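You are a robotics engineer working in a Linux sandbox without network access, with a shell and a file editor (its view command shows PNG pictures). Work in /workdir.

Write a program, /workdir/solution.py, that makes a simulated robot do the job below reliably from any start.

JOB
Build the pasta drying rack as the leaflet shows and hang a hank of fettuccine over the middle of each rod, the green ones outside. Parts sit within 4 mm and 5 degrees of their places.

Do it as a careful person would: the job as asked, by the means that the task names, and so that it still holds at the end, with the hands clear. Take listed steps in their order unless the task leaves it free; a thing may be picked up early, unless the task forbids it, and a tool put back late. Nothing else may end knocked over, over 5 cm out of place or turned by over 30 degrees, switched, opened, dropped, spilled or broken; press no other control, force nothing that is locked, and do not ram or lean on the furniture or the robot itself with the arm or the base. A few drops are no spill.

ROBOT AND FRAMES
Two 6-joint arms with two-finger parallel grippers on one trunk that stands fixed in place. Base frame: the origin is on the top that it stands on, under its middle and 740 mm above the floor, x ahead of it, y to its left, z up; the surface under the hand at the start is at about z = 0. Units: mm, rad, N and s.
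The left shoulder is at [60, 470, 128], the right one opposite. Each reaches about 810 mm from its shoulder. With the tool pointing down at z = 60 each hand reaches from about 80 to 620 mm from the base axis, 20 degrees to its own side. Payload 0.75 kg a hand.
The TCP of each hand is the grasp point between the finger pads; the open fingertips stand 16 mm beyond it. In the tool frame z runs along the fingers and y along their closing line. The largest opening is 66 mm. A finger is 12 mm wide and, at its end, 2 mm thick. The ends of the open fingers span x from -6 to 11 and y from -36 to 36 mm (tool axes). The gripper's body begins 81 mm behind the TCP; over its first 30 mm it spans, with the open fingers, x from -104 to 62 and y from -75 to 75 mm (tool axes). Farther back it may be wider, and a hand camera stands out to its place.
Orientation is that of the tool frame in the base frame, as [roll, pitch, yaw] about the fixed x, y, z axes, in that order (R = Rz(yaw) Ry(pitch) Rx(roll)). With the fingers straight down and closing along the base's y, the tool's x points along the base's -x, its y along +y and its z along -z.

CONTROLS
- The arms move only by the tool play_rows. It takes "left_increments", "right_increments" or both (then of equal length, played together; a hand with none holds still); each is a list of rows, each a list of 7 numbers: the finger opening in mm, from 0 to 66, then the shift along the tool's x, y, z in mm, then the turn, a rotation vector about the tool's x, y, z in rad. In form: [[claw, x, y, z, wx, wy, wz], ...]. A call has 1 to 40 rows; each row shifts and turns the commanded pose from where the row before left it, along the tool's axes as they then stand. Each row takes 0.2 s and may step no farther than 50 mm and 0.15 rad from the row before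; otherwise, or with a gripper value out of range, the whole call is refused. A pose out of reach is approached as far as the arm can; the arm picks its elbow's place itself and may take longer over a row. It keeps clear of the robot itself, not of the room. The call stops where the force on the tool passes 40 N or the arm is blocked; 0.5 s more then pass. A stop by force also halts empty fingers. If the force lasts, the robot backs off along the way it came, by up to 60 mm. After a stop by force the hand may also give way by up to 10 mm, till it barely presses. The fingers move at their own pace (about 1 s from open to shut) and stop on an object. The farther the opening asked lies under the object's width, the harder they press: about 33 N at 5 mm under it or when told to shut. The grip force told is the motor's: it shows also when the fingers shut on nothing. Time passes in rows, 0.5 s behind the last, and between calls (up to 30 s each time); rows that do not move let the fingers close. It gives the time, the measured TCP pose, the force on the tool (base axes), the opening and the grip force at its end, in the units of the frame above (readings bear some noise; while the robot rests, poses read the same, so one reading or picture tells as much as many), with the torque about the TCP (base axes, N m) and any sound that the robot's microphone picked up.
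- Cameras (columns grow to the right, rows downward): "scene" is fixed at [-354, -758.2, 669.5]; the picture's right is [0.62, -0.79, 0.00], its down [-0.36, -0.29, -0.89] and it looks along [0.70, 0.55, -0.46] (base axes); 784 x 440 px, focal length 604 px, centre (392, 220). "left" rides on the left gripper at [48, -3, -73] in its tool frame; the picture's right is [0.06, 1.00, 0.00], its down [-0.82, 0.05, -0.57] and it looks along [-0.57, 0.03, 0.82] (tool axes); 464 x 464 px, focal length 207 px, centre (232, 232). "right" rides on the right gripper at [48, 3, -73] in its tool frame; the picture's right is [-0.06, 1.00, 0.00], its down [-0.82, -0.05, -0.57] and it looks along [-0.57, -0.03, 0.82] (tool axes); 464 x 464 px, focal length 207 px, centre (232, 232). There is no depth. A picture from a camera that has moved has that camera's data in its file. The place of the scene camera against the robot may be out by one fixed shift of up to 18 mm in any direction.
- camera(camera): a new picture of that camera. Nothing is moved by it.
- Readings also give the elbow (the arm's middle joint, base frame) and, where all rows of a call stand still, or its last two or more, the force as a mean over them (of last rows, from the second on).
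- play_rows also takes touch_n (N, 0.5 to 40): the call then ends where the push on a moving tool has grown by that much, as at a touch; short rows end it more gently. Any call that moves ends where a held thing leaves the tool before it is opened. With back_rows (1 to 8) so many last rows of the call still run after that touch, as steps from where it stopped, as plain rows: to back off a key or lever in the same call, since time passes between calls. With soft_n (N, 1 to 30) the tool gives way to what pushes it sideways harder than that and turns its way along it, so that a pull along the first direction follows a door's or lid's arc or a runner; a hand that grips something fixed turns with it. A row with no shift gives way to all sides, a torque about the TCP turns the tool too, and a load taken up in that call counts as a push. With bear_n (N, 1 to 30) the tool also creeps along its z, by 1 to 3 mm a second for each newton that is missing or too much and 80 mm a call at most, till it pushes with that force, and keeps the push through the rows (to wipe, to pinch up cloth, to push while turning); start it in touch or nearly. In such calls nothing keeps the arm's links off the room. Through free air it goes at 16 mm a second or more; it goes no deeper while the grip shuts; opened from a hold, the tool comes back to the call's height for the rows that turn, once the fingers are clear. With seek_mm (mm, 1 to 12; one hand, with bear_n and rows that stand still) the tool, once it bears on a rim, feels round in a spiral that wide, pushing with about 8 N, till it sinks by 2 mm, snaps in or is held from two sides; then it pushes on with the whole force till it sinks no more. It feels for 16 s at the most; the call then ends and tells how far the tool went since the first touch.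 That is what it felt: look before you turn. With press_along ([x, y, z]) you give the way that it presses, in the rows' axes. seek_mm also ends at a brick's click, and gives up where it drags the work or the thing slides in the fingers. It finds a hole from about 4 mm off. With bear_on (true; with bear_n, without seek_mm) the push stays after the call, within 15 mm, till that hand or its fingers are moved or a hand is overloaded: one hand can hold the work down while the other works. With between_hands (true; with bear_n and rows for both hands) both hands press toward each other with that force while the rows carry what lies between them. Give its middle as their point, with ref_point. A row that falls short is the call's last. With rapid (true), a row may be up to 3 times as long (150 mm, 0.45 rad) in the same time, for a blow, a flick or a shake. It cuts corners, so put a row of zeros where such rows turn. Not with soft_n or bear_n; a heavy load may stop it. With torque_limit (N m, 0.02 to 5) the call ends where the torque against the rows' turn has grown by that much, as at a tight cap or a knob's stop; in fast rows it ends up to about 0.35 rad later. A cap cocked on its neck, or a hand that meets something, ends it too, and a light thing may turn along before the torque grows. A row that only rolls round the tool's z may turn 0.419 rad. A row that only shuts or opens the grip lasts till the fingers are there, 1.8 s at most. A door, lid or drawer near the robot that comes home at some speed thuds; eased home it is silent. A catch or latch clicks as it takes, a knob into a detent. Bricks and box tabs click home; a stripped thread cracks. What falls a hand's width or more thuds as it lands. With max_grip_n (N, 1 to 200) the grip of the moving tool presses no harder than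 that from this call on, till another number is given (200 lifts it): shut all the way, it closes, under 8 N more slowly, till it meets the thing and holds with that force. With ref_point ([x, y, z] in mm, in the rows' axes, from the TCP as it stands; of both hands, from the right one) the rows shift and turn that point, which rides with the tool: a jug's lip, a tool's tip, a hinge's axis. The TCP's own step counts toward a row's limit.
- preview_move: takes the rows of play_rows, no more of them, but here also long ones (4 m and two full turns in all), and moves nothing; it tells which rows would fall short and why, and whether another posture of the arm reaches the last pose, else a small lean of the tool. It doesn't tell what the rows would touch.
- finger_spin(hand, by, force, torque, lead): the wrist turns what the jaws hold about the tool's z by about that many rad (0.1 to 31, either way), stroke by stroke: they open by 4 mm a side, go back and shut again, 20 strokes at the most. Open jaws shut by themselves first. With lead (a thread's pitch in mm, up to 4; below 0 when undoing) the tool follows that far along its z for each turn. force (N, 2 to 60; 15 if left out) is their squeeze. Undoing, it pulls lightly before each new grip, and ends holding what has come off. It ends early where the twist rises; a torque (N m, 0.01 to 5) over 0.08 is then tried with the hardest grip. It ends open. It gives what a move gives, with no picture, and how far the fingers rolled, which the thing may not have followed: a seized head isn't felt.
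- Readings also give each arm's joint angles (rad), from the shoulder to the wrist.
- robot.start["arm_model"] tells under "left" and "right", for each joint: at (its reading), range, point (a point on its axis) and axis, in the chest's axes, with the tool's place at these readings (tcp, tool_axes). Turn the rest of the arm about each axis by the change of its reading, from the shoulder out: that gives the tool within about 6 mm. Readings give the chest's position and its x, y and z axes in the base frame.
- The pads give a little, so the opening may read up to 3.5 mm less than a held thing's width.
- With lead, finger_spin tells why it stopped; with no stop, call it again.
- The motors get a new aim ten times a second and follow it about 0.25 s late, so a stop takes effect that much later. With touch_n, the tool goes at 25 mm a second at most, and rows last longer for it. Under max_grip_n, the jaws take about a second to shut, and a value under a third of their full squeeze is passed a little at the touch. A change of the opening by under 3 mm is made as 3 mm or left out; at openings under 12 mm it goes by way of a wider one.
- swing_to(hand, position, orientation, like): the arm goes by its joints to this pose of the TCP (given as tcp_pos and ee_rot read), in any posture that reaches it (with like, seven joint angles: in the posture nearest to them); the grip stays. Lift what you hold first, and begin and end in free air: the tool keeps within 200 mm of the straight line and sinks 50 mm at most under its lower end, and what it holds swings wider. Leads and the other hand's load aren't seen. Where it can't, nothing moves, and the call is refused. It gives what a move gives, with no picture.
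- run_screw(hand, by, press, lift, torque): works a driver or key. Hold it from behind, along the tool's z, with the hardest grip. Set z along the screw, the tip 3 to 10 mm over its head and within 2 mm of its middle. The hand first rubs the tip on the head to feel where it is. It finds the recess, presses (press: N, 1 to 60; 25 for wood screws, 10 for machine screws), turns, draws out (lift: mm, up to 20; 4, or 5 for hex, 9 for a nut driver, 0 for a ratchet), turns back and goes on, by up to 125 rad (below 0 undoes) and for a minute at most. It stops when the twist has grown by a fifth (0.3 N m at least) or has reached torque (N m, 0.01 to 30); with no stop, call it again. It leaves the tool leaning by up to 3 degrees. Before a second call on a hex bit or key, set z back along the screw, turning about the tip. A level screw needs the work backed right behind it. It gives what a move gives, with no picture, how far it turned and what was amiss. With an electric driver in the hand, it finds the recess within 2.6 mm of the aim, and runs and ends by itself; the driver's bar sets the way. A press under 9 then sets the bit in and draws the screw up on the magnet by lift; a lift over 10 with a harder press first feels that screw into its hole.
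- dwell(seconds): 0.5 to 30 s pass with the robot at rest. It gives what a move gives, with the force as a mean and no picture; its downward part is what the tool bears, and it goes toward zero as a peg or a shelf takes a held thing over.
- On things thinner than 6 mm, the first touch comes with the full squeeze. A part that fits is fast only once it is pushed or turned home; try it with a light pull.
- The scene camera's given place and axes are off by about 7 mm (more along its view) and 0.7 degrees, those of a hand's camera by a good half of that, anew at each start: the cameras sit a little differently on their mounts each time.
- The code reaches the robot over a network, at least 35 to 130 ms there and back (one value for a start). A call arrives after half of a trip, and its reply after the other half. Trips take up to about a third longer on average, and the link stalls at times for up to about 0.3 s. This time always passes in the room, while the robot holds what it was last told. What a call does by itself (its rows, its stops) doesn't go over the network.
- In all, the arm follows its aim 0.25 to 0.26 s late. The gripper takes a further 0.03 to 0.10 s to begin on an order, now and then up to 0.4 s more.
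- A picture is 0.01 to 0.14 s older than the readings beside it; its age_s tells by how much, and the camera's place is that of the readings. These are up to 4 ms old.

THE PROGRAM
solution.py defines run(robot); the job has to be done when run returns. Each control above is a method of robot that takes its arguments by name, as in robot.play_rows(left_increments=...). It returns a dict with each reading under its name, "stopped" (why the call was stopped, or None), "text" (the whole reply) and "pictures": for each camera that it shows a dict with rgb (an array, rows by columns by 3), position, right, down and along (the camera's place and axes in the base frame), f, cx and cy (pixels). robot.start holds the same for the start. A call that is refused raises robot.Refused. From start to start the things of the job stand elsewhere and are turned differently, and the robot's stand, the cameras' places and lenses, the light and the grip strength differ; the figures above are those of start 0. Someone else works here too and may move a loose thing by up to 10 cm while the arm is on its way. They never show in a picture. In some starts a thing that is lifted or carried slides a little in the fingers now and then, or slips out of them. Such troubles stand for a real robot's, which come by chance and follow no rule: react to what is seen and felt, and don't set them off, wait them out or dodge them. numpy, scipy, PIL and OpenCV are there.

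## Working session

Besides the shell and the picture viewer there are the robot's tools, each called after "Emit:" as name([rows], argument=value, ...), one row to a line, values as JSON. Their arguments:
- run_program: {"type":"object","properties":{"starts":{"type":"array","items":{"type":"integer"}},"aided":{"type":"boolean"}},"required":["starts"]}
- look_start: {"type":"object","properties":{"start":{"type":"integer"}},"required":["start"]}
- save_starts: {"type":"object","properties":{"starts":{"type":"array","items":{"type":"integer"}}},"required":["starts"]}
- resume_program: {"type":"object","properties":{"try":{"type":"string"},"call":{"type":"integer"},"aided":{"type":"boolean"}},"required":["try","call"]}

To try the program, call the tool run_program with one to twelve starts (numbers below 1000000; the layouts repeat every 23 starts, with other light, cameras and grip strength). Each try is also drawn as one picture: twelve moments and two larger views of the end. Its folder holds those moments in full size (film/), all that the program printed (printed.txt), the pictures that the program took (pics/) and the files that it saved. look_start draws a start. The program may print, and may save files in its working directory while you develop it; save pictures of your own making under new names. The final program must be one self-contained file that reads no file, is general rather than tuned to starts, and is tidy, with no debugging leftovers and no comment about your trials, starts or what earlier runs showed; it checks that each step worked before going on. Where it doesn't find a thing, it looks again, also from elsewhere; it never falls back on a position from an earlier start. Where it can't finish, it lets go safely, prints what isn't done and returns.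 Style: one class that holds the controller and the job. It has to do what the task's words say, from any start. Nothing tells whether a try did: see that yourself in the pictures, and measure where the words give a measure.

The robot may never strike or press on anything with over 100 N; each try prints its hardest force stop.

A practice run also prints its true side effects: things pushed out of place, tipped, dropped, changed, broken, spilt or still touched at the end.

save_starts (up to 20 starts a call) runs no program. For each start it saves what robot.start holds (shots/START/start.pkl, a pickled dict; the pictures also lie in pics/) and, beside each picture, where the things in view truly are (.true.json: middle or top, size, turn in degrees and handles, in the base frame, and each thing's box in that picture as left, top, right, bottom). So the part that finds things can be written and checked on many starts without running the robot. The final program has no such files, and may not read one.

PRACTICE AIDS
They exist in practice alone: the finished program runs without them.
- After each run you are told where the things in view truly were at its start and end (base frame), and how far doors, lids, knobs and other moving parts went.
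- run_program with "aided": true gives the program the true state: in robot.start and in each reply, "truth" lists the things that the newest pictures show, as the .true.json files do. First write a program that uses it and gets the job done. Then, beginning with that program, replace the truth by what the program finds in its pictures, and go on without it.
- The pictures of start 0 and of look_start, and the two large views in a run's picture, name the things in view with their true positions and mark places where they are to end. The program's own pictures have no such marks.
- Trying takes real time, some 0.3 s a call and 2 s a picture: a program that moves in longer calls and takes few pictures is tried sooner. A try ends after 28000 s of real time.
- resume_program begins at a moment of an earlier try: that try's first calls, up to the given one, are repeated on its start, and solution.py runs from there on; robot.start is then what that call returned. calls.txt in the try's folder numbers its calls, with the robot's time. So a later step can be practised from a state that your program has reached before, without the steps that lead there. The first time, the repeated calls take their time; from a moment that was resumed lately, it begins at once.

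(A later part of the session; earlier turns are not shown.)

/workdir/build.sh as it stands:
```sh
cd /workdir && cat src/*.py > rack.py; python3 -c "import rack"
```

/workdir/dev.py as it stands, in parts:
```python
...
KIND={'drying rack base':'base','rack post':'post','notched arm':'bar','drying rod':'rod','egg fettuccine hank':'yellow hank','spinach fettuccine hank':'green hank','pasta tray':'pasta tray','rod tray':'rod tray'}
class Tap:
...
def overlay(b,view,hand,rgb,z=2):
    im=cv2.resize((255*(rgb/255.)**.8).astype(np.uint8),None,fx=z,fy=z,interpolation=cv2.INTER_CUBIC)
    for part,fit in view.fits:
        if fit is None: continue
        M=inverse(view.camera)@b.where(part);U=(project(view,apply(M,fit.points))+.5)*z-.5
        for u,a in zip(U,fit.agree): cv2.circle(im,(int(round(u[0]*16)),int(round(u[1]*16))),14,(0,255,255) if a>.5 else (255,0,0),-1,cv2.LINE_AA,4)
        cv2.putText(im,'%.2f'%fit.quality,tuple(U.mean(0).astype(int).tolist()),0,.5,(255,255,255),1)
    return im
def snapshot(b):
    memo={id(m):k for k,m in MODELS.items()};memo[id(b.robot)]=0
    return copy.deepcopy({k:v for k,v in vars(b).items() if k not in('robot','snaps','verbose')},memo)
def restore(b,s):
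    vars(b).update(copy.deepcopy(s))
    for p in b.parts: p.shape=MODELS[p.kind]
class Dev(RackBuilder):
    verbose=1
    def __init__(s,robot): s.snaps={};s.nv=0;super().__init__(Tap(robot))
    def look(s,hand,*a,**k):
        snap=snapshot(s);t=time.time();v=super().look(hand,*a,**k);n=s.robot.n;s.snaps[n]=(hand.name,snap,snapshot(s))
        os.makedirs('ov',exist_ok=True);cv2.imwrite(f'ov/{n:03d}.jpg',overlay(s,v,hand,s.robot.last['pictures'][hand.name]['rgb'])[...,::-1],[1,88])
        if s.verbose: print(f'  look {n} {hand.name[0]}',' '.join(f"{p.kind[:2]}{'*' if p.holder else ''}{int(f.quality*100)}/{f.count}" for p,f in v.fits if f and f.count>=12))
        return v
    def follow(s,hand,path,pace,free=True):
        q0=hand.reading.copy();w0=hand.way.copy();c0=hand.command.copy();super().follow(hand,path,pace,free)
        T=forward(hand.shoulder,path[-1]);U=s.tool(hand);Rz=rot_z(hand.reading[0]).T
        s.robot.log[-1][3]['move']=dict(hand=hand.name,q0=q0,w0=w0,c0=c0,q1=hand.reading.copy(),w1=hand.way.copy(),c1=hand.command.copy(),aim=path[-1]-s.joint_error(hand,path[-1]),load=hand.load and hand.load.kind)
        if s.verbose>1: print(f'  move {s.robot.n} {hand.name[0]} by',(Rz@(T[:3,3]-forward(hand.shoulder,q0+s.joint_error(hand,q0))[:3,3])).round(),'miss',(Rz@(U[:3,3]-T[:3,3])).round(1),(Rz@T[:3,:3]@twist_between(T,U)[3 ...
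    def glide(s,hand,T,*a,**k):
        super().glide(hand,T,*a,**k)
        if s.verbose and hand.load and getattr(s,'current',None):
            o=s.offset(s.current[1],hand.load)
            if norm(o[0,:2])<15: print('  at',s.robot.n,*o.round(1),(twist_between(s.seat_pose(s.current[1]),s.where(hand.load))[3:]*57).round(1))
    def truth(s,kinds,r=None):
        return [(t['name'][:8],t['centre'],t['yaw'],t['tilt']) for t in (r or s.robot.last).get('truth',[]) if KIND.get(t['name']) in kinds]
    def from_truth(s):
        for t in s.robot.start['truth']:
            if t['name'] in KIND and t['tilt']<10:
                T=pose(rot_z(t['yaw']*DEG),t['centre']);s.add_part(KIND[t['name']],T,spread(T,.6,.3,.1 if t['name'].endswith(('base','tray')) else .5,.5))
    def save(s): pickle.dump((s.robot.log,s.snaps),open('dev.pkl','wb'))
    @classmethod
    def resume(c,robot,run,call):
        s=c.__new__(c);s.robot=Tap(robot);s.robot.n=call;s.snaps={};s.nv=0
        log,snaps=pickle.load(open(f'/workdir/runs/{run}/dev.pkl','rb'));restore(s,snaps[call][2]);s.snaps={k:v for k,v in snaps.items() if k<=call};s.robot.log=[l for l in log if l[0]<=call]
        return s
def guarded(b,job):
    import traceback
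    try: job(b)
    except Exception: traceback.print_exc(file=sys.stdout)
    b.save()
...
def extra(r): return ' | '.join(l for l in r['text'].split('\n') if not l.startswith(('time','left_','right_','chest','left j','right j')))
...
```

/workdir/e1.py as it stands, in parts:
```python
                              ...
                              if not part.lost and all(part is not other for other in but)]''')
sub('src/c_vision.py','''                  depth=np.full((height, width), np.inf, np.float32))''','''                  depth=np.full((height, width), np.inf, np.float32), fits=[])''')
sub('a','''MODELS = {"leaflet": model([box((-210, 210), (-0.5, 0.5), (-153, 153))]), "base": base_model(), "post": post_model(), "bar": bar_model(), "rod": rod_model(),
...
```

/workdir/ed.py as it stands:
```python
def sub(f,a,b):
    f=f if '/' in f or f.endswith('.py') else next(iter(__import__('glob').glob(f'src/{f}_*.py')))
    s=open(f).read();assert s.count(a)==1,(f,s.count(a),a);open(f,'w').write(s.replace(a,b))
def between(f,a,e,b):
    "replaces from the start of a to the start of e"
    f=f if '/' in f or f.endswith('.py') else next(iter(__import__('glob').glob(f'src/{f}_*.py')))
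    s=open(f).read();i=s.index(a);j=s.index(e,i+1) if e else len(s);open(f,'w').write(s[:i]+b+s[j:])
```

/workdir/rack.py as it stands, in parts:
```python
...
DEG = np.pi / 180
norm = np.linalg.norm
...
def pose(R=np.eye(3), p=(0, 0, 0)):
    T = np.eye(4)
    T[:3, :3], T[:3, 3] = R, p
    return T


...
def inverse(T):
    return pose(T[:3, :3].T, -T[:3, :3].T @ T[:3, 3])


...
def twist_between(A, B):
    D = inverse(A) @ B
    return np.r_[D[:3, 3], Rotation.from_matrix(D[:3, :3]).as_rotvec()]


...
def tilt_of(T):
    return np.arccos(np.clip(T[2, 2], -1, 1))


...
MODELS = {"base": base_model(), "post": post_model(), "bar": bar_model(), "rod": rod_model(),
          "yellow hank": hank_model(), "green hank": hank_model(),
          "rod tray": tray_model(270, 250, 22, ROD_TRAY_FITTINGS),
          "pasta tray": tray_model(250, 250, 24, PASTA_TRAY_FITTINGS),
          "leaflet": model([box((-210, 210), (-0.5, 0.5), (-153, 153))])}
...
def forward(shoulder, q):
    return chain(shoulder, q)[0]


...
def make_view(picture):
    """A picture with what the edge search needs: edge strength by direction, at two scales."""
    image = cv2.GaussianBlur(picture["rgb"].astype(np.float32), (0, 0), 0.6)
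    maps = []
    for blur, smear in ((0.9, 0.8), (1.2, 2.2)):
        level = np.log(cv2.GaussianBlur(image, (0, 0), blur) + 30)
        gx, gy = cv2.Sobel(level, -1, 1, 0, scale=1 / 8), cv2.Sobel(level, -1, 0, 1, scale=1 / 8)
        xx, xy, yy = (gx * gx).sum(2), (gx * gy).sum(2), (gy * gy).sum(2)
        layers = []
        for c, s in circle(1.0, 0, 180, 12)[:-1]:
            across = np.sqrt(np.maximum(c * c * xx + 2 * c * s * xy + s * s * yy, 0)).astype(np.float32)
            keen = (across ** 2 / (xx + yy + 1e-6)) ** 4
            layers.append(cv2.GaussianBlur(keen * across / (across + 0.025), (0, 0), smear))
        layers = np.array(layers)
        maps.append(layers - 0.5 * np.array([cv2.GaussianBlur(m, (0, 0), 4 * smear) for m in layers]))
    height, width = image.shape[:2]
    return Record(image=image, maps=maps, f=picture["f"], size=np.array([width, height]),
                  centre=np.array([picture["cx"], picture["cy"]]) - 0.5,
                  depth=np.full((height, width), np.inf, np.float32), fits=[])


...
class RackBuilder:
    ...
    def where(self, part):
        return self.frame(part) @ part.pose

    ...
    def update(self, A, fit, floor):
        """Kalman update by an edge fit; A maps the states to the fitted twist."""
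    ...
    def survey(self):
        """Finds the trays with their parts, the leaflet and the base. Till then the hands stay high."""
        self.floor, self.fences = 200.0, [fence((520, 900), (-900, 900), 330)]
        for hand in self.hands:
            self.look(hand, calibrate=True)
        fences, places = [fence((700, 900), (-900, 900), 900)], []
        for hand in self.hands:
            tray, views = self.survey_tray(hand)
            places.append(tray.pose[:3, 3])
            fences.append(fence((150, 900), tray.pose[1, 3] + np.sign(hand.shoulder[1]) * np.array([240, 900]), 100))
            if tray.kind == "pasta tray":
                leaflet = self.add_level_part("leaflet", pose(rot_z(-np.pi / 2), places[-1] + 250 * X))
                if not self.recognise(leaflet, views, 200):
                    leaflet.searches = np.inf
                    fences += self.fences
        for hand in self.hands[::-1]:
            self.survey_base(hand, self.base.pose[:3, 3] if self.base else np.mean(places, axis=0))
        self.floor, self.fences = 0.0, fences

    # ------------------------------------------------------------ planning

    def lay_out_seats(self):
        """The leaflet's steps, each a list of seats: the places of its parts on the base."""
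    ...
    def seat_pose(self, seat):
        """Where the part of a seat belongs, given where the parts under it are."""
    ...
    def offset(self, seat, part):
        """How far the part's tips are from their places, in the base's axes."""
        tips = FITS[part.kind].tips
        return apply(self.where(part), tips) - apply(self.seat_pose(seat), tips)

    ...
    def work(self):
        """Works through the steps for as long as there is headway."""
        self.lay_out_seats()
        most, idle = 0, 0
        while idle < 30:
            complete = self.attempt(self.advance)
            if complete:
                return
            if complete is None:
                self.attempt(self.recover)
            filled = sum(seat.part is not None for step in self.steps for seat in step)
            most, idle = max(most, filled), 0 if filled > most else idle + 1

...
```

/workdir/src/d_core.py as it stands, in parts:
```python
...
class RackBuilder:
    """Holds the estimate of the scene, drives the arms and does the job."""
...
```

```bash
cd /workdir && cp dev.py dev_021.py && python3 - <<'E'
from ed import *
sub('g','        self.lay_out_seats()\n','')
sub('e','        self.floor, self.fences = 0.0, fences\n','        self.floor, self.fences = 0.0, fences\n        self.lay_out_seats()\n')
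sub('src/c_vision.py','''        maps.append(layers - 0.5 * np.array([cv2.GaussianBlur(m, (0, 0), 4 * smear) for m in layers]))''','''        maps.append(layers - 0.5 * np.array([cv2.GaussianBlur(m, (0, 0), 4 * smear) for m in layers]))''')
between('dev.py','def snapshot','def guarded','''def snapshot(b):
    memo={id(m):k for k,m in MODELS.items()};memo[id(b.robot)]=0
    return copy.deepcopy({k:v for k,v in vars(b).items() if k not in('robot','snaps','verbose','logf')},memo)
def restore(b,s):
    vars(b).update(copy.deepcopy(s))
    for p in b.parts: p.shape=MODELS[p.kind]
def describe(s):
    U=s.pose@s.grip.tool
    return f"{s.hand.name[0]} w{s.grip.width} l{np.degrees(np.arccos(-U[2,2])):.0f}{'f' if U[2,0]>.01 else ''} c{s.cost:.1f}+{s.crowding:.1f} at {s.pose[:3,3].round()}"
def ypr(T): return '(%.0f,%.0f,%.0f y%.0f t%.0f)'%(*T[:3,3],np.degrees(np.arctan2(T[1,0],T[0,0])),np.degrees(tilt_of(T)))
class Dev(RackBuilder):
    def __init__(s,robot): s.logf=open('log.txt','w',1);super().__init__(Tap(robot))
    def say(s,*a): print(s.robot.n,*a,file=s.logf)
    def look(s,hand,*a,**k):
        snap=snapshot(s);v=super().look(hand,*a,**k);n=s.robot.n
        os.makedirs('ov',exist_ok=True);cv2.imwrite(f'ov/{n:03d}.jpg',overlay(s,v,hand,s.robot.last['pictures'][hand.name]['rgb'])[...,::-1],[1,88])
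        pickle.dump((hand.name,snap,snapshot(s)),open(f'ov/{n:03d}.pkl','wb'))
        s.say(f'  look {hand.name[0]}',' '.join(f"{p.kind[:2]}{'*' if p.holder else ''}{int(f.quality*100)}/{f.count}" for p,f in v.fits if f and f.count>=12))
        return v
    def glide(s,hand,T,*a,**k):
        super().glide(hand,T,*a,**k)
        if hand.load and s.target and s.target.kind==hand.load.kind:
            o=s.offset(s.target,hand.load)
            if norm(o[0,:2])<15: s.say('  at',*o.round(1),(twist_between(s.seat_pose(s.target),s.where(hand.load))[3:]*57).round(1))
    def pick(s,st):
        s.say('PICK',st.part.kind,describe(st),'t',s.robot.t,'cpu %.0f'%time.process_time());super().pick(st)
        s.say('held',st.hand.width,(twist_between(inverse(st.grip.tool),st.part.pose)*[1,1,1,57,57,57]).round(1))
    def insert(s,st):
        part=st.hand.load;s.say('INSERT' if st.seat is s.target else 'STAGE-IN-SEAT',describe(st));super().insert(st)
        s.say('END',(twist_between(s.seat_pose(st.seat),s.where(part))*[1,1,1,57,57,57]).round(1),ypr(s.where(part)))
    def set_down(s,st): s.say('SETDOWN',describe(st),ypr(st.pose));print(s.robot.n,'setdown',st.hand.load.kind);super().set_down(st)
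    def find(s,p): s.say('FIND',p.kind,ypr(s.where(p)));print(s.robot.n,'find',p.kind);super().find(p);s.say('found',ypr(s.where(p)))
    def inspect(s,h,seats):
        super().inspect(h,seats)
        s.say('INSPECT',*[(twist_between(s.seat_pose(t),s.where(t.part))*[1,1,1,57,57,57]).round(1) if t.part else 'redo' for t in seats])
        if any(t.part is None for t in seats): print(s.robot.n,'redo')
    def recognise(s,p,views,reach):
        r=super().recognise(p,views,reach);f=LAST[0];s.say('  recognise',p.kind,reach,r,'%.2f/%.2f'%(f.merit,f.quality),ypr(f.pose));return r
    def survey(s):
        super().survey()
        s.say('SURVEY',*[p.kind[:2]+ypr(s.where(p))+'L'*p.lost for p in s.parts])
    def attempt(s,action,*a):
        def f(*a):
            try: return action(*a)
            except Trouble as e: s.say('TROUBLE',e);print(s.robot.n,end=' ');raise
        return super().attempt(f,*a)
    def save(s): pickle.dump((s.robot.log,{}),open('dev.pkl','wb'));s.say('DONE t',s.robot.t,'cpu %.0f'%time.process_time())
    @classmethod
    def resume(c,robot,run,call):
        s=c.__new__(c);s.robot=Tap(robot);s.robot.n=call;s.logf=open('log.txt','w',1)
        restore(s,pickle.load(open(f'/workdir/runs/{run}/ov/{call:03d}.pkl','rb'))[2]);s.survey=lambda:None
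        return s
LAST=[None]
def _keep(f):
    def g(*a,**k): LAST[0]=f(*a,**k);return LAST[0]
    return g
rack.search=_keep(rack.search)
''')
sub('dev.py',"if k not in('robot','snaps','verbose','logf')","if k not in('robot','snaps','verbose','logf','survey')")
E
sh build.sh
cat > solution.py <<'E'
import sys;sys.path.insert(0,'/workdir')
from dev import *
def run(robot): guarded(Dev(robot),job)
def job(b):
    b.survey()
    while (lost:=[p for p in b.parts if p.lost and p.searches<2]): b.attempt(b.find,lost[0])
    b.say('AFTER',*[p.kind[:2]+ypr(b.where(p))+'L'*p.lost for p in b.parts])
    T={}
    for l in b.robot.log:
        for t in l[3].get('truth',[]): T[t['name'],tuple(t['centre'])]=t
    print(' '.join('%s%.0f'%(p.kind[:2],min(norm(b.where(p)[:3,3]-t['centre']) for t in T.values() if KIND.get(t['name'],t['name'])==p.kind))+'L'*p.lost for p in b.parts))
E
cat > sim0.py <<'E'
"kinematic stand-in for the robot: no pictures, checks the control flow of planning"
from plan0 import *
E
python3 - <<'E'
import sys;sys.path.insert(0,'/workdir')
from rack import *
sh=np.array([60,470,128.]);print(forward(sh,np.array([-.25,-0.55, 1.75, 0, 1.5, 0])).round(2))
E
```

```text
[[-8.8000e-01  2.5000e-01  4.1000e-01  3.1088e+02]
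 [ 2.2000e-01  9.7000e-01 -1.1000e-01  4.0594e+02]
 [-4.3000e-01  0.0000e+00 -9.0000e-01  3.4303e+02]
 [ 0.0000e+00  0.0000e+00  0.0000e+00  1.0000e+00]]
```

Emit:
run_program(starts=[1,4,7,9,11,13], aided=true)

```text
start 1: the program ran to its end; ended at 76 s after 33 calls; force stops 0; side effects: none; picture: runs/023_start1/film.png
truly, at the start (base frame, mm): drying rack base middle [291.0, -3.0, 12.0], turned 173.0 degrees; rack post middle [417.0, 265.0, 101.0], turned -90.0 degrees; notched arm middle [323.0, -228.0, 17.0], turned -88.0 degrees; rack post middle [417.0, 170.0, 101.0], turned -90.0 degrees; notched arm middle [325.0, -288.0, 17.0], turned -88.0 degrees; drying rod middle [212.0, 241.0, 20.0], turned -101.0 degrees; spinach fettuccine hank middle [238.0, -379.0, 59.0], turned -88.0 degrees; drying rod middle [273.0, 245.0, 22.0], turned -90.0 degrees; egg fettuccine hank middle [298.0, -377.0, 59.0], turned -88.0 degrees; drying rod middle [316.0, 245.0, 22.0], turned -90.0 degrees; egg fettuccine hank middle [418.0, -373.0, 59.0], turned -88.0 degrees; drying rod middle [359.0, 245.0, 22.0], turned -90.0 degrees; spinach fettuccine hank middle [358.0, -375.0, 59.0], turned -88.0 degrees; rod tray middle [325.0, 245.0, 11.0], turned -90.0 degrees; pasta tray middle [326.0, -316.0, 12.0], turned -88.0 degrees; leaflet middle [612.0, -410.0, 133.0], turned -92.0 degrees
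truly, at the end (base frame, mm): drying rack base middle [291.0, -3.0, 12.0], turned 173.0 degrees; rack post middle [417.0, 265.0, 101.0], turned -90.0 degrees; notched arm middle [323.0, -228.0, 17.0], turned -88.0 degrees; rack post middle [417.0, 170.0, 101.0], turned -90.0 degrees; notched arm middle [325.0, -288.0, 17.0], turned -88.0 degrees; drying rod middle [212.0, 241.0, 20.0], turned -101.0 degrees; spinach fettuccine hank middle [238.0, -379.0, 59.0], turned -88.0 degrees; drying rod middle [273.0, 245.0, 22.0], turned -90.0 degrees; egg fettuccine hank middle [298.0, -377.0, 59.0], turned -88.0 degrees; drying rod middle [316.0, 245.0, 22.0], turned -90.0 degrees; egg fettuccine hank middle [418.0, -373.0, 59.0], turned -88.0 degrees; drying rod middle [359.0, 245.0, 22.0], turned -90.0 degrees; spinach fettuccine hank middle [358.0, -375.0, 59.0], turned -88.0 degrees; rod tray middle [325.0, 245.0, 11.0], turned -90.0 degrees; pasta tray middle [326.0, -316.0, 12.0], turned -88.0 degrees; leaflet middle [612.0, -410.0, 133.0], turned -92.0 degrees
ro4 ro10 ro4 ro4 ro3 po4 po3 pa4 ba3 ba3 gr4 gr4 ye7 ye4 le22 ba4

start 4: the program ran to its end; ended at 20 s after 10 calls; force stops 0; side effects: none; picture: runs/023_start4/film.png
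truly, at the start (base frame, mm): drying rack base middle [253.0, -48.0, 12.0], turned 75.0 degrees; rack post middle [417.0, 265.0, 101.0], turned -90.0 degrees; notched arm middle [325.0, -247.0, 17.0], turned -90.0 degrees; rack post middle [417.0, 170.0, 101.0], turned -90.0 degrees; notched arm middle [325.0, -307.0, 17.0], turned -90.0 degrees; drying rod middle [230.0, 245.0, 22.0], turned -90.0 degrees; spinach fettuccine hank middle [235.0, -395.0, 59.0], turned -90.0 degrees; drying rod middle [273.0, 245.0, 22.0], turned -90.0 degrees; egg fettuccine hank middle [295.0, -395.0, 59.0], turned -90.0 degrees; drying rod middle [316.0, 245.0, 22.0], turned -90.0 degrees; egg fettuccine hank middle [495.0, -415.0, 38.0], turned 90.0 degrees; drying rod middle [359.0, 245.0, 22.0], turned -90.0 degrees; spinach fettuccine hank middle [355.0, -395.0, 59.0], turned -90.0 degrees; rod tray middle [325.0, 245.0, 11.0], turned -90.0 degrees; pasta tray middle [325.0, -335.0, 12.0], turned -90.0 degrees; leaflet middle [611.0, -333.0, 133.0], turned -88.0 degrees
truly, at the end (base frame, mm): drying rack base middle [253.0, -48.0, 12.0], turned 75.0 degrees; rack post middle [417.0, 265.0, 101.0], turned -90.0 degrees; notched arm middle [325.0, -247.0, 17.0], turned -90.0 degrees; rack post middle [417.0, 170.0, 101.0], turned -90.0 degrees; notched arm middle [325.0, -307.0, 17.0], turned -90.0 degrees; drying rod middle [230.0, 245.0, 22.0], turned -90.0 degrees; spinach fettuccine hank middle [235.0, -395.0, 59.0], turned -90.0 degrees; drying rod middle [273.0, 245.0, 22.0], turned -90.0 degrees; egg fettuccine hank middle [295.0, -395.0, 59.0], turned -90.0 degrees; drying rod middle [316.0, 245.0, 22.0], turned -90.0 degrees; egg fettuccine hank middle [495.0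, -415.0, 38.0], turned 90.0 degrees; drying rod middle [359.0, 245.0, 22.0], turned -90.0 degrees; spinach fettuccine hank middle [355.0, -395.0, 59.0], turned -90.0 degrees; pasta tray middle [325.0, -335.0, 12.0], turned -90.0 degrees; rod tray middle [325.0, 245.0, 11.0], turned -90.0 degrees; leaflet middle [611.0, -333.0, 133.0], turned -88.0 degrees
Traceback (most recent call last):
  File "/workdir/dev.py", line 85, in guarded
    try: job(b)
         ~~~^^^
  File "solution.py", line 5, in job
    b.survey()
    ~~~~~~~~^^
  File "/workdir/dev.py", line 65, in survey
    super().survey()
    ~~~~~~~~~~~~~~^^
  File "/workdir/rack.py", line 1415, in survey
    tray, views = self.survey_tray(hand)
                  ~~~~~~~~~~~~~~~~^^^^^^
  File "/workdir/rack.py", line 1387, in survey_tray
    self.overlook(hand, tray.pose[:3, 3], 310, views)
    ~~~~~~~~~~~~~^^^^^^^^^^^^^^^^^^^^^^^^^^^^^^^^^^^^
  File "/workdir/rack.py", line 1302, in overlook
    if not any(self.travel(hand, q) for q in islice(clear, 4)):
           ~~~^^^^^^^^^^^^^^^^^^^^^^^^^^^^^^^^^^^^^^^^^^^^^^^^
  File "/workdir/rack.py", line 1302, in <genexpr>
    if not any(self.travel(hand, q) for q in islice(clear, 4)):
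               ~~~~~~~~~~~^^^^^^^^^
  File "/workdir/rack.py", line 1218, in travel
    self.follow(hand, path, 30 if hand.load else 40)
    ~~~~~~~~~~~^^^^^^^^^^^^^^^^^^^^^^^^^^^^^^^^^^^^^
  File "/workdir/rack.py", line 1206, in follow
    self.play(hand, np.array([np.interp(marks, length, column) for column in fine.T]).T)
    ~~~~~~~~~^^^^^^^^^^^^^^^^^^^^^^^^^^^^^^^^^^^^^^^^^^^^^^^^^^^^^^^^^^^^^^^^^^^^^^^^^^^
  File "/workdir/rack.py", line 1175, in play
    raise Trouble(f"the {hand.name} arm was stopped: {reply['stopped'] or 'out of reach'}")
rack.Trouble: the left arm was stopped: out of reach

start 7: the program ran to its end; ended at 93 s after 41 calls; force stops 0; side effects: none; picture: runs/023_start7/film.png
truly, at the start (base frame, mm): drying rack base middle [325.0, -141.0, 12.0], turned 13.0 degrees; rack post middle [417.0, 165.0, 101.0], turned -90.0 degrees; notched arm middle [343.0, -318.0, 17.0], turned -101.0 degrees; rack post middle [417.0, 70.0, 101.0], turned -90.0 degrees; notched arm middle [331.0, -377.0, 17.0], turned -101.0 degrees; drying rod middle [230.0, 145.0, 22.0], turned -90.0 degrees; spinach fettuccine hank middle [227.0, -447.0, 59.0], turned -101.0 degrees; drying rod middle [273.0, 145.0, 22.0], turned -90.0 degrees; egg fettuccine hank middle [285.0, -458.0, 59.0], turned -101.0 degrees; drying rod middle [316.0, 145.0, 22.0], turned -90.0 degrees; egg fettuccine hank middle [403.0, -480.0, 59.0], turned -101.0 degrees; drying rod middle [359.0, 145.0, 22.0], turned -90.0 degrees; spinach fettuccine hank middle [344.0, -469.0, 59.0], turned -101.0 degrees; pasta tray middle [326.0, -404.0, 12.0], turned -101.0 degrees; rod tray middle [325.0, 145.0, 11.0], turned -90.0 degrees; leaflet middle [615.0, -471.0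, 133.0], turned -92.0 degrees
truly, at the end (base frame, mm): drying rack base middle [325.0, -141.0, 12.0], turned 13.0 degrees; rack post middle [417.0, 165.0, 101.0], turned -90.0 degrees; notched arm middle [343.0, -318.0, 17.0], turned -101.0 degrees; rack post middle [417.0, 70.0, 101.0], turned -90.0 degrees; notched arm middle [331.0, -377.0, 17.0], turned -101.0 degrees; drying rod middle [230.0, 145.0, 22.0], turned -90.0 degrees; spinach fettuccine hank middle [227.0, -447.0, 59.0], turned -101.0 degrees; drying rod middle [273.0, 145.0, 22.0], turned -90.0 degrees; egg fettuccine hank middle [285.0, -458.0, 59.0], turned -101.0 degrees; drying rod middle [316.0, 145.0, 22.0], turned -90.0 degrees; egg fettuccine hank middle [403.0, -480.0, 59.0], turned -101.0 degrees; drying rod middle [359.0, 145.0, 22.0], turned -90.0 degrees; spinach fettuccine hank middle [344.0, -469.0, 59.0], turned -101.0 degrees; rod tray middle [325.0, 145.0, 11.0], turned -90.0 degrees; pasta tray middle [326.0, -404.0, 12.0], turned -101.0 degrees; leaflet middle [615.0, -471.0, 133.0], turned -92.0 degrees
Traceback (most recent call last):
  File "/workdir/dev.py", line 85, in guarded
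    try: job(b)
         ~~~^^^
  File "solution.py", line 5, in job
    b.survey()
    ~~~~~~~~^^
  File "/workdir/dev.py", line 65, in survey
    super().survey()
    ~~~~~~~~~~~~~~^^
  File "/workdir/rack.py", line 1424, in survey
    self.survey_base(hand, self.base.pose[:3, 3] if self.base else np.mean(places, axis=0))
    ~~~~~~~~~~~~~~~~^^^^^^^^^^^^^^^^^^^^^^^^^^^^^^^^^^^^^^^^^^^^^^^^^^^^^^^^^^^^^^^^^^^^^^^
  File "/workdir/rack.py", line 1406, in survey_base
    raise Trouble("the base is not to be seen")
rack.Trouble: the base is not to be seen

start 9: the program ran to its end; ended at 110 s after 44 calls; force stops 0; side effects: none; picture: runs/023_start9/film.png
truly, at the start (base frame, mm): drying rack base middle [371.0, -29.0, 12.0], turned 156.0 degrees; rack post middle [417.0, 265.0, 101.0], turned -90.0 degrees; notched arm middle [325.0, -247.0, 17.0], turned -90.0 degrees; rack post middle [417.0, 170.0, 101.0], turned -90.0 degrees; notched arm middle [369.0, -186.0, 13.0], turned 95.0 degrees; drying rod middle [230.0, 245.0, 22.0], turned -90.0 degrees; spinach fettuccine hank middle [235.0, -395.0, 59.0], turned -90.0 degrees; drying rod middle [273.0, 245.0, 22.0], turned -90.0 degrees; egg fettuccine hank middle [295.0, -395.0, 59.0], turned -90.0 degrees; drying rod middle [316.0, 245.0, 22.0], turned -90.0 degrees; egg fettuccine hank middle [415.0, -395.0, 59.0], turned -90.0 degrees; drying rod middle [359.0, 245.0, 22.0], turned -90.0 degrees; spinach fettuccine hank middle [355.0, -395.0, 59.0], turned -90.0 degrees; rod tray middle [325.0, 245.0, 11.0], turned -90.0 degrees; pasta tray middle [325.0, -335.0, 12.0], turned -90.0 degrees
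truly, at the end (base frame, mm): drying rack base middle [371.0, -29.0, 12.0], turned 156.0 degrees; rack post middle [417.0, 265.0, 101.0], turned -90.0 degrees; notched arm middle [325.0, -247.0, 17.0], turned -90.0 degrees; rack post middle [417.0, 170.0, 101.0], turned -90.0 degrees; notched arm middle [369.0, -186.0, 13.0], turned 95.0 degrees; drying rod middle [230.0, 245.0, 22.0], turned -90.0 degrees; spinach fettuccine hank middle [235.0, -395.0, 59.0], turned -90.0 degrees; drying rod middle [273.0, 245.0, 22.0], turned -90.0 degrees; egg fettuccine hank middle [295.0, -395.0, 59.0], turned -90.0 degrees; drying rod middle [316.0, 245.0, 22.0], turned -90.0 degrees; egg fettuccine hank middle [415.0, -395.0, 59.0], turned -90.0 degrees; drying rod middle [359.0, 245.0, 22.0], turned -90.0 degrees; spinach fettuccine hank middle [355.0, -395.0, 59.0], turned -90.0 degrees; pasta tray middle [325.0, -335.0, 12.0], turned -90.0 degrees; rod tray middle [325.0, 245.0, 11.0], turned -90.0 degrees; leaflet middle [610.0, -380.0, 133.0], turned -90.0 degrees
33 find bar
ro3 ro6 ro26 ro6 ro10 po3 po4 pa6 ba5 ba5 gr6 gr6 ye6 ye6 le12 ba4

start 11: the program ran to its end; ended at 145 s after 54 calls; force stops 0; side effects: none; picture: runs/023_start11/film.png
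truly, at the start (base frame, mm): drying rack base middle [276.0, -26.0, 12.0], turned -26.0 degrees; rack post middle [417.0, 265.0, 101.0], turned -90.0 degrees; notched arm middle [331.0, -220.0, 17.0], turned -92.0 degrees; rack post middle [417.0, 170.0, 101.0], turned -90.0 degrees; notched arm middle [329.0, -280.0, 17.0], turned -92.0 degrees; drying rod middle [230.0, 245.0, 22.0], turned -90.0 degrees; spinach fettuccine hank middle [236.0, -365.0, 59.0], turned -92.0 degrees; drying rod middle [273.0, 245.0, 22.0], turned -90.0 degrees; egg fettuccine hank middle [292.0, -328.0, 59.0], turned -169.0 degrees; drying rod middle [316.0, 245.0, 22.0], turned -90.0 degrees; egg fettuccine hank middle [416.0, -371.0, 59.0], turned -92.0 degrees; drying rod middle [359.0, 245.0, 22.0], turned -90.0 degrees; spinach fettuccine hank middle [356.0, -369.0, 59.0], turned -92.0 degrees; rod tray middle [325.0, 245.0, 11.0], turned -90.0 degrees; pasta tray middle [328.0, -308.0, 12.0], turned -92.0 degrees; leaflet middle [610.0, -383.0, 133.0], turned -90.0 degrees
truly, at the end (base frame, mm): drying rack base middle [276.0, -26.0, 12.0], turned -26.0 degrees; rack post middle [417.0, 265.0, 101.0], turned -90.0 degrees; notched arm middle [331.0, -220.0, 17.0], turned -92.0 degrees; rack post middle [417.0, 170.0, 101.0], turned -90.0 degrees; notched arm middle [329.0, -280.0, 17.0], turned -92.0 degrees; drying rod middle [230.0, 245.0, 22.0], turned -90.0 degrees; spinach fettuccine hank middle [236.0, -365.0, 59.0], turned -92.0 degrees; drying rod middle [273.0, 245.0, 22.0], turned -90.0 degrees; egg fettuccine hank middle [292.0, -328.0, 59.0], turned -169.0 degrees; drying rod middle [316.0, 245.0, 22.0], turned -90.0 degrees; egg fettuccine hank middle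 [416.0, -371.0, 59.0], turned -92.0 degrees; drying rod middle [359.0, 245.0, 22.0], turned -90.0 degrees; spinach fettuccine hank middle [356.0, -369.0, 59.0], turned -92.0 degrees; pasta tray middle [328.0, -308.0, 12.0], turned -92.0 degrees; leaflet middle [610.0, -383.0, 133.0], turned -90.0 degrees; rod tray middle [325.0, 245.0, 11.0], turned -90.0 degrees
33 find post
43 find yellow hank
ro2 ro2 ro2 ro1 ro2 po2 po2 pa2 ba2 ba2 gr2 gr2 ye3 ye3 le18 ba2

start 13: the program ran to its end; ended at 111 s after 44 calls; force stops 0; side effects: none; picture: runs/023_start13/film.png
truly, at the start (base frame, mm): drying rack base middle [367.0, -35.0, 12.0], turned -16.0 degrees; rack post middle [415.0, 278.0, 101.0], turned -85.0 degrees; notched arm middle [325.0, -247.0, 17.0], turned -90.0 degrees; rack post middle [423.0, 183.0, 101.0], turned -85.0 degrees; notched arm middle [325.0, -307.0, 17.0], turned -90.0 degrees; drying rod middle [230.0, 242.0, 22.0], turned -85.0 degrees; spinach fettuccine hank middle [235.0, -395.0, 59.0], turned -90.0 degrees; drying rod middle [273.0, 245.0, 22.0], turned -85.0 degrees; egg fettuccine hank middle [295.0, -395.0, 59.0], turned -90.0 degrees; drying rod middle [316.0, 249.0, 22.0], turned -85.0 degrees; egg fettuccine hank middle [493.0, -396.0, 39.0], turned -90.0 degrees; drying rod middle [359.0, 253.0, 22.0], turned -85.0 degrees; spinach fettuccine hank middle [355.0, -395.0, 59.0], turned -90.0 degrees; pasta tray middle [325.0, -335.0, 12.0], turned -90.0 degrees; rod tray middle [325.0, 250.0, 11.0], turned -85.0 degrees; leaflet middle [610.0, -380.0, 133.0], turned -90.0 degrees
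truly, at the end (base frame, mm): drying rack base middle [367.0, -35.0, 12.0], turned -16.0 degrees; rack post middle [415.0, 278.0, 101.0], turned -85.0 degrees; notched arm middle [325.0, -247.0, 17.0], turned -90.0 degrees; rack post middle [423.0, 183.0, 101.0], turned -85.0 degrees; notched arm middle [325.0, -307.0, 17.0], turned -90.0 degrees; drying rod middle [230.0, 242.0, 22.0], turned -85.0 degrees; spinach fettuccine hank middle [235.0, -395.0, 59.0], turned -90.0 degrees; drying rod middle [273.0, 245.0, 22.0], turned -85.0 degrees; egg fettuccine hank middle [295.0, -395.0, 59.0], turned -90.0 degrees; drying rod middle [316.0, 249.0, 22.0], turned -85.0 degrees; egg fettuccine hank middle [493.0, -396.0, 39.0], turned -90.0 degrees; drying rod middle [359.0, 253.0, 22.0], turned -85.0 degrees; spinach fettuccine hank middle [355.0, -395.0, 59.0], turned -90.0 degrees; pasta tray middle [325.0, -335.0, 12.0], turned -90.0 degrees; leaflet middle [610.0, -380.0, 133.0], turned -90.0 degrees; basket middle [420.0, -805.0, 20.0], turned -90.0 degrees
33 find yellow hank
ro5 ro8 ro20 ro10 ro7 po8 po5 pa6 ba5 ba5 gr5 gr6 ye5 ye4 le16 ba5
```

```bash
cd /workdir; for n in 9 7; do echo == $n; cut -c1-230 runs/023_start$n/log.txt; done; python3 - <<'E'
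import pickle
from dev import *
log,_=pickle.load(open('runs/023_start4/dev.pkl','rb'))
for n,name,k,r in log[-3:]:
    print(n,name,extra(r)[:600] if name!='camera' else '',r['left_joint angles'],len(k.get('left_increments',[])))
E
```

```text
== 9
1   look l 
2   look r 
5   look l 
7   look l ro96/70 ro83/36 ro68/48 ro84/53 ro86/55 po92/51
9   look l ro97/66 ro87/60 ro91/55 ro86/53 ro84/53 po93/50 po98/12
11   look l ro100/67 ro78/44 ro79/50 ro95/46 ro93/45 po95/55 po94/48
11   recognise rod 0 True 1.06/0.76 (226,238,21 y-91 t4)
11   recognise rod 0 True 1.12/0.74 (269,233,4 y-91 t4)
11   recognise rod 0 True 1.21/0.81 (314,237,14 y-91 t5)
11   recognise rod 0 True 1.21/0.81 (358,235,14 y-91 t4)
11   recognise post 0 True 1.09/0.88 (416,255,100 y-91 t0)
11   recognise post 0 True 0.98/0.80 (410,160,102 y-92 t1)
14   look r 
16   look r pa98/60 ba86/94 gr91/19 ye92/21 ye91/18 ba2/106
18   look r pa97/64 ba93/81 gr100/27 gr100/13 ye100/18 ba5/90
20   look r pa97/69 ba89/98 gr100/14 gr99/22 ye100/12 ye100/21 ba4/94
20   recognise bar 0 True 1.27/0.87 (331,-241,17 y-89 t1)
20   recognise bar 0 False 0.13/0.10 (391,-288,25 y86 t167)
20   recognise green hank 0 True 1.10/0.83 (245,-390,54 y-91 t1)
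20   recognise green hank 0 True 1.03/0.85 (363,-389,59 y-90 t1)
20   recognise yellow hank 0 True 1.03/0.86 (303,-389,60 y-90 t1)
20   recognise yellow hank 0 True 1.21/0.83 (423,-388,60 y-90 t1)
20   recognise leaflet 200 True 1.33/0.93 (600,-370,133 y-90 t31)
22   look r le100/29 pa99/45 ba94/144 po89/46
24   look r ro100/30 pa98/39 ro89/45 ro95/25 ba91/79 gr85/17 ye81/17
26   look r pa95/38 ba94/189 po100/42
29   look l ro100/34 ro85/16 ro75/17 ro84/20 ro85/20 po94/86
31   look l ro99/46 ro76/14 ro79/45 ro91/67 ba96/23 po91/64
33   look l ro97/44 ro75/12 ro89/47 ro90/67 ba97/16 po89/20 po94/75
33 SURVEY ro(328,247,11 y-90 t0) ro(232,247,16 y-90 t2) ro(281,233,1 y-89 t1) ro(320,248,18 y-90 t2) ro(364,237,18 y-89 t2) po(420,267,101 y-90 t1) po(421,172,101 y-90 t1) pa(331,-333,12 y-90 t0) ba(330,-245,17 y-90 t0) ba(331,-30
33 FIND bar (331,-305,17 y-90 t0)
36   look r le100/34 pa98/64 ba93/84 gr100/26 gr98/23 ye94/23 ye99/26
38   look r ba97/84 le96/59 pa98/55 ba89/105 gr95/23 ye93/24 ye95/18
40   look r le88/54 pa98/73 ba91/94 gr97/34 gr99/13 ye93/26
40   recognise bar 130 True 1.22/0.88 (375,-183,11 y96 t1)
42   look r ba90/139 pa95/64 ba96/124 ba91/139 gr85/28 ye93/20
44   look r ba99/104 le100/42 pa97/36 ba93/81 ba87/107 gr87/36 ye94/37 ye85/34
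44   recognise bar 15 True 1.26/0.88 (374,-184,13 y-85 t0)
44 found (374,-184,13 y-85 t0)
44 AFTER ro(328,246,11 y-90 t0) ro(232,246,16 y-90 t2) ro(281,232,1 y-89 t1) ro(319,248,18 y-90 t3) ro(364,237,18 y-89 t2) po(420,267,101 y-91 t1) po(420,171,101 y-90 t1) pa(331,-333,12 y-90 t0) ba(330,-246,17 y-90 t0) ba(374,-184
44 DONE t 109.5 cpu 23
== 7
1   look l 
2   look r 
5   look l 
7   look l ro39/68 ro76/34 ro34/36 ro35/31 ro25/41 po62/58 po21/22
9   look l ro50/51 ro74/69 po11/55 po12/49 ro17/56 ro23/49 ro33/48
11   look l ro31/39 ro72/21 po39/61 po26/54 ro50/30 ro53/33 ro39/37
11   recognise rod 0 False 0.74/0.55 (433,5,13 y-7 t2)
11   recognise rod 0 False 0.47/0.38 (500,38,41 y-10 t7)
11   recognise rod 0 False 0.48/0.41 (451,90,22 y-6 t5)
11   recognise rod 0 False 0.51/0.39 (392,117,30 y1 t3)
11   recognise post 0 False 0.49/0.39 (452,190,97 y1 t178)
11   recognise post 0 False 0.26/0.17 (532,181,100 y-4 t178)
14   look r 
16   look r pa97/65 ba92/65 ba91/72 gr92/21 ye96/22 ye78/23
18   look r pa98/64 ba90/83 ba87/102 gr91/20 gr92/20 ye92/20 ye86/17
20   look r pa100/61 ba84/53 ba85/37 gr89/33 gr98/27 ye95/31 ye96/12
20   recognise bar 0 True 1.26/0.86 (342,-324,15 y-102 t1)
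20   recognise bar 0 True 1.26/0.86 (330,-383,16 y-102 t1)
20   recognise green hank 0 True 1.02/0.81 (224,-450,59 y-101 t1)
20   recognise green hank 0 True 1.04/0.84 (340,-475,59 y-102 t0)
20   recognise yellow hank 0 True 1.11/0.86 (282,-463,60 y-102 t1)
20   recognise yellow hank 0 True 1.03/0.77 (399,-488,60 y-103 t0)
20   recognise leaflet 200 True 1.32/0.92 (593,-483,134 y-93 t31)
22   look r le100/28 pa100/52 ba88/128 ba88/90
24   look r pa98/42 ba87/62 ba89/32 gr79/31 ro66/52
26   look r le100/23 pa100/43 ba88/181 ba97/45
29   look l ba28/77 ro73/38
31   look l ro24/45
33   look l ro77/40 ba41/73
35   look l ro32/45
37   look l ro80/41 ba38/69
39   look l ro31/45
41   look l ro80/55
41 DONE t 93.2 cpu 22
8 play_rows  [1.086, 0.253, 0.0, 1.056, -0.166, 1.995, 1.557] 19Traceback (most recent call last):
  File "<stdin>", line 5, in <module>
KeyError: 'left_joint angles'
```

```bash
cd /workdir && python3 - <<'E'
import pickle
from dev import *
log,_=pickle.load(open('runs/023_start4/dev.pkl','rb'))
for n,name,k,r in log[-3:]:
    if name!='camera': print(n,name,extra(r)[:600],r['left_joint angles'],len(k.get('left_increments',[])))
E
cat mont.py; python3 - <<'E'
import cv2,numpy as np
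L=[cv2.resize(cv2.imread(f'/workdir/runs/023_start{s}/ov/{n:03d}.jpg'),(520,520)) for s,n in ((7,5),(7,7),(7,9),(9,5),(9,7),(9,11))]
cv2.imwrite('/workdir/v/a.jpg',np.vstack([np.hstack(L[:3]),np.hstack(L[3:])]))
E
```

```text
8 play_rows  [1.086, 0.253, 0.0, 1.056, -0.166, 1.995, 1.557] 19
10 play_rows left hand out of reach, approached as far as the arm can: row 16 (row 16: joint 5 at its end (1 is at the shoulder); short by 14.0 mm and 0.122 rad) [0.529, 0.164, 0.0, 0.873, 0.161, 2.192, -0.49] 19
import sys,glob
from PIL import Image,ImageDraw
def mont(ims,cols,size,out,labels=None):
    rows=(len(ims)+cols-1)//cols
    M=Image.new('RGB',(cols*size[0],rows*size[1]))
    for i,im in enumerate(ims):
        if not isinstance(im,Image.Image): im=Image.open(im) if isinstance(im,str) else Image.fromarray(im)
        im=im.convert('RGB').resize(size,Image.LANCZOS)
        ImageDraw.Draw(im).text((3,3),str(labels[i] if labels else i),fill=(0,255,255))
        M.paste(im,((i%cols)*size[0],(i//cols)*size[1]))
    M.save(out)
```

View /workdir/v/a.jpg

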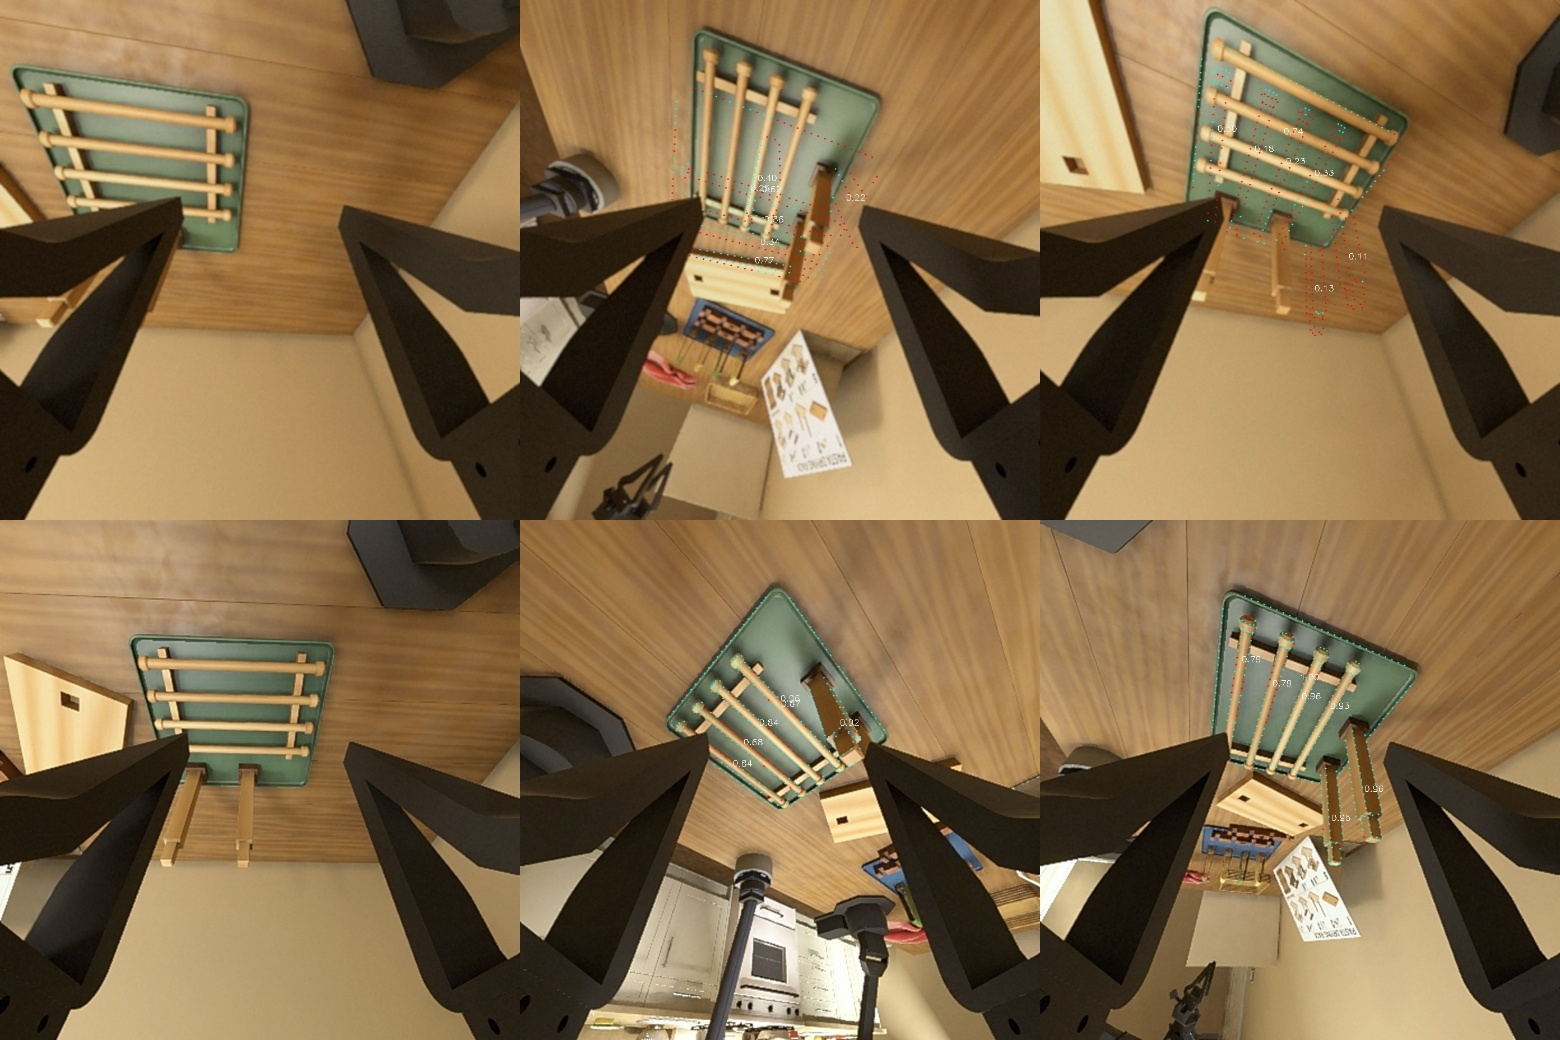

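```bash
cd /workdir && cat > snap.py <<'E'
from dev import *
def load(run,n,which=2):
    b=RackBuilder.__new__(RackBuilder);x=pickle.load(open(f'/workdir/runs/{run}/ov/{n:03d}.pkl','rb'));restore(b,x[which]);return b,b.hands[x[0]=='right']
if __name__=='__main__':
  for n in sys.argv[2:]:
    for w in (1,2):
        b,h=load(sys.argv[1],int(n),w)
        print(n,w,*[p.kind[:2]+ypr(b.where(p))+'L'*p.lost for p in b.parts][:7],(h.errors[0]/DEG).round(1))
E
python3 snap.py 023_start9 7 9 11
```

```text
7 1 ro(322,251,11 y-88 t0) ro(226,248,22 y-88 t0) ro(270,249,22 y-88 t0) ro(313,251,22 y-88 t0) ro(356,252,22 y-88 t0) po(413,274,101 y-89 t0) po(416,179,101 y-88 t0) [ 0.  -0.2 -0.3 -1.   1.9  0.1]
7 2 ro(328,238,11 y-90 t0) ro(232,238,23 y-90 t1) ro(276,237,21 y-90 t0) ro(319,237,22 y-89 t0) ro(362,238,22 y-89 t0) po(420,259,101 y-90 t1) po(421,163,101 y-90 t0) [-0.5  0.9 -0.8 -0.5  0.5  1.1]
9 1 ro(328,238,11 y-90 t0) ro(232,238,23 y-90 t1) ro(276,237,21 y-90 t0) ro(319,237,22 y-89 t0) ro(362,238,22 y-89 t0) po(420,259,101 y-90 t1) po(421,163,101 y-90 t0) [-0.5  0.9 -0.8 -0.5  0.5  1.1]
9 2 ro(320,237,11 y-92 t0) ro(224,240,23 y-92 t1) ro(268,238,21 y-92 t0) ro(311,237,22 y-92 t0) ro(355,235,22 y-92 t0) po(413,254,101 y-92 t1) po(409,159,101 y-92 t0) [-1.6  0.4 -0.6 -0.4  0.9  2.2]
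11 1 ro(320,237,11 y-92 t0) ro(224,240,23 y-92 t1) ro(268,238,21 y-92 t0) ro(311,237,22 y-92 t0) ro(355,235,22 y-92 t0) po(413,254,101 y-92 t1) po(409,159,101 y-92 t0) [-1.6  0.4 -0.6 -0.4  0.9  2.2]
11 2 ro(321,236,11 y-92 t0) ro(225,239,23 y-92 t1) ro(269,237,21 y-92 t0) ro(312,236,22 y-92 t0) ro(355,235,22 y-92 t0) po(414,254,101 y-92 t1) po(410,159,101 y-92 t0) [-1.5  0.7 -0.8 -0.4  0.9  2.2]
```

```bash
cd /workdir && cut -c1-200 runs/023_start4/log.txt; python3 snap.py 023_start4 7 9 | cut -c1-60,170-; grep -h "recognise post\|recognise yellow\|found" runs/023_start1[13]/log.txt runs/023_start1/log.txt
```

```text
1   look l 
2   look r 
5   look l 
7   look l ro46/64 ro24/23 ro44/40 ro54/41 po46/64 po28/39
9   look l ro62/52 ro67/71 ro15/52 ro34/49 ro24/55 po11/57 po13/49
10 DONE t 20.1 cpu 4
7 1 ro(466,195,11 y-0 t0) ro(467,100,22 y0 t0) ro(465,143,22.2   3.6   8.6 -15.9  -0.7]
7 2 ro(466,195,11 y-0 t0) ro(467,100,22 y0 t0) ro(465,143,22.2   3.6   8.6 -16.   -0.7]
9 1 ro(466,195,11 y-0 t0) ro(467,100,22 y0 t0) ro(465,143,22.2   3.6   8.6 -16.   -0.7]
9 2 ro(463,153,11 y-11 t0) ro(448,59,24 y-10 t4) ro(454,102,0.3   3.7   2.6   7.7 -17.9   5.2]
11   recognise post 0 True 1.06/0.82 (416,252,102 y-93 t1)
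11   recognise post 0 False 0.85/0.66 (413,159,98 y-88 t1)
20   recognise yellow hank 0 False 0.53/0.50 (297,-352,10 y-85 t11)
20   recognise yellow hank 0 True 1.14/0.75 (414,-361,57 y-92 t2)
39   recognise post 130 True 1.03/0.81 (420,170,101 y-91 t1)
43   recognise post 15 True 1.01/0.83 (418,170,101 y-89 t1)
43 found (418,170,102 y-90 t0)
50   recognise yellow hank 130 True 1.08/0.88 (291,-327,61 y10 t1)
54   recognise yellow hank 15 True 1.10/0.87 (292,-326,60 y-171 t1)
54 found (292,-326,61 y-170 t1)
11   recognise post 0 True 1.04/0.88 (408,268,101 y-88 t1)
11   recognise post 0 True 0.88/0.75 (413,173,100 y-89 t1)
20   recognise yellow hank 0 True 1.10/0.84 (300,-390,61 y-90 t1)
20   recognise yellow hank 0 False 0.48/0.47 (419,-387,59 y-86 t178)
40   recognise yellow hank 130 True 1.29/0.89 (497,-391,42 y90 t63)
44   recognise yellow hank 15 True 1.25/0.85 (495,-391,42 y-90 t63)
44 found (493,-393,42 y-90 t62)
11   recognise post 0 True 1.09/0.87 (424,272,100 y-91 t0)
11   recognise post 0 True 0.99/0.82 (425,178,101 y-91 t0)
20   recognise yellow hank 0 True 1.08/0.85 (295,-370,61 y-89 t1)
20   recognise yellow hank 0 True 1.10/0.82 (415,-366,62 y-88 t1)
```

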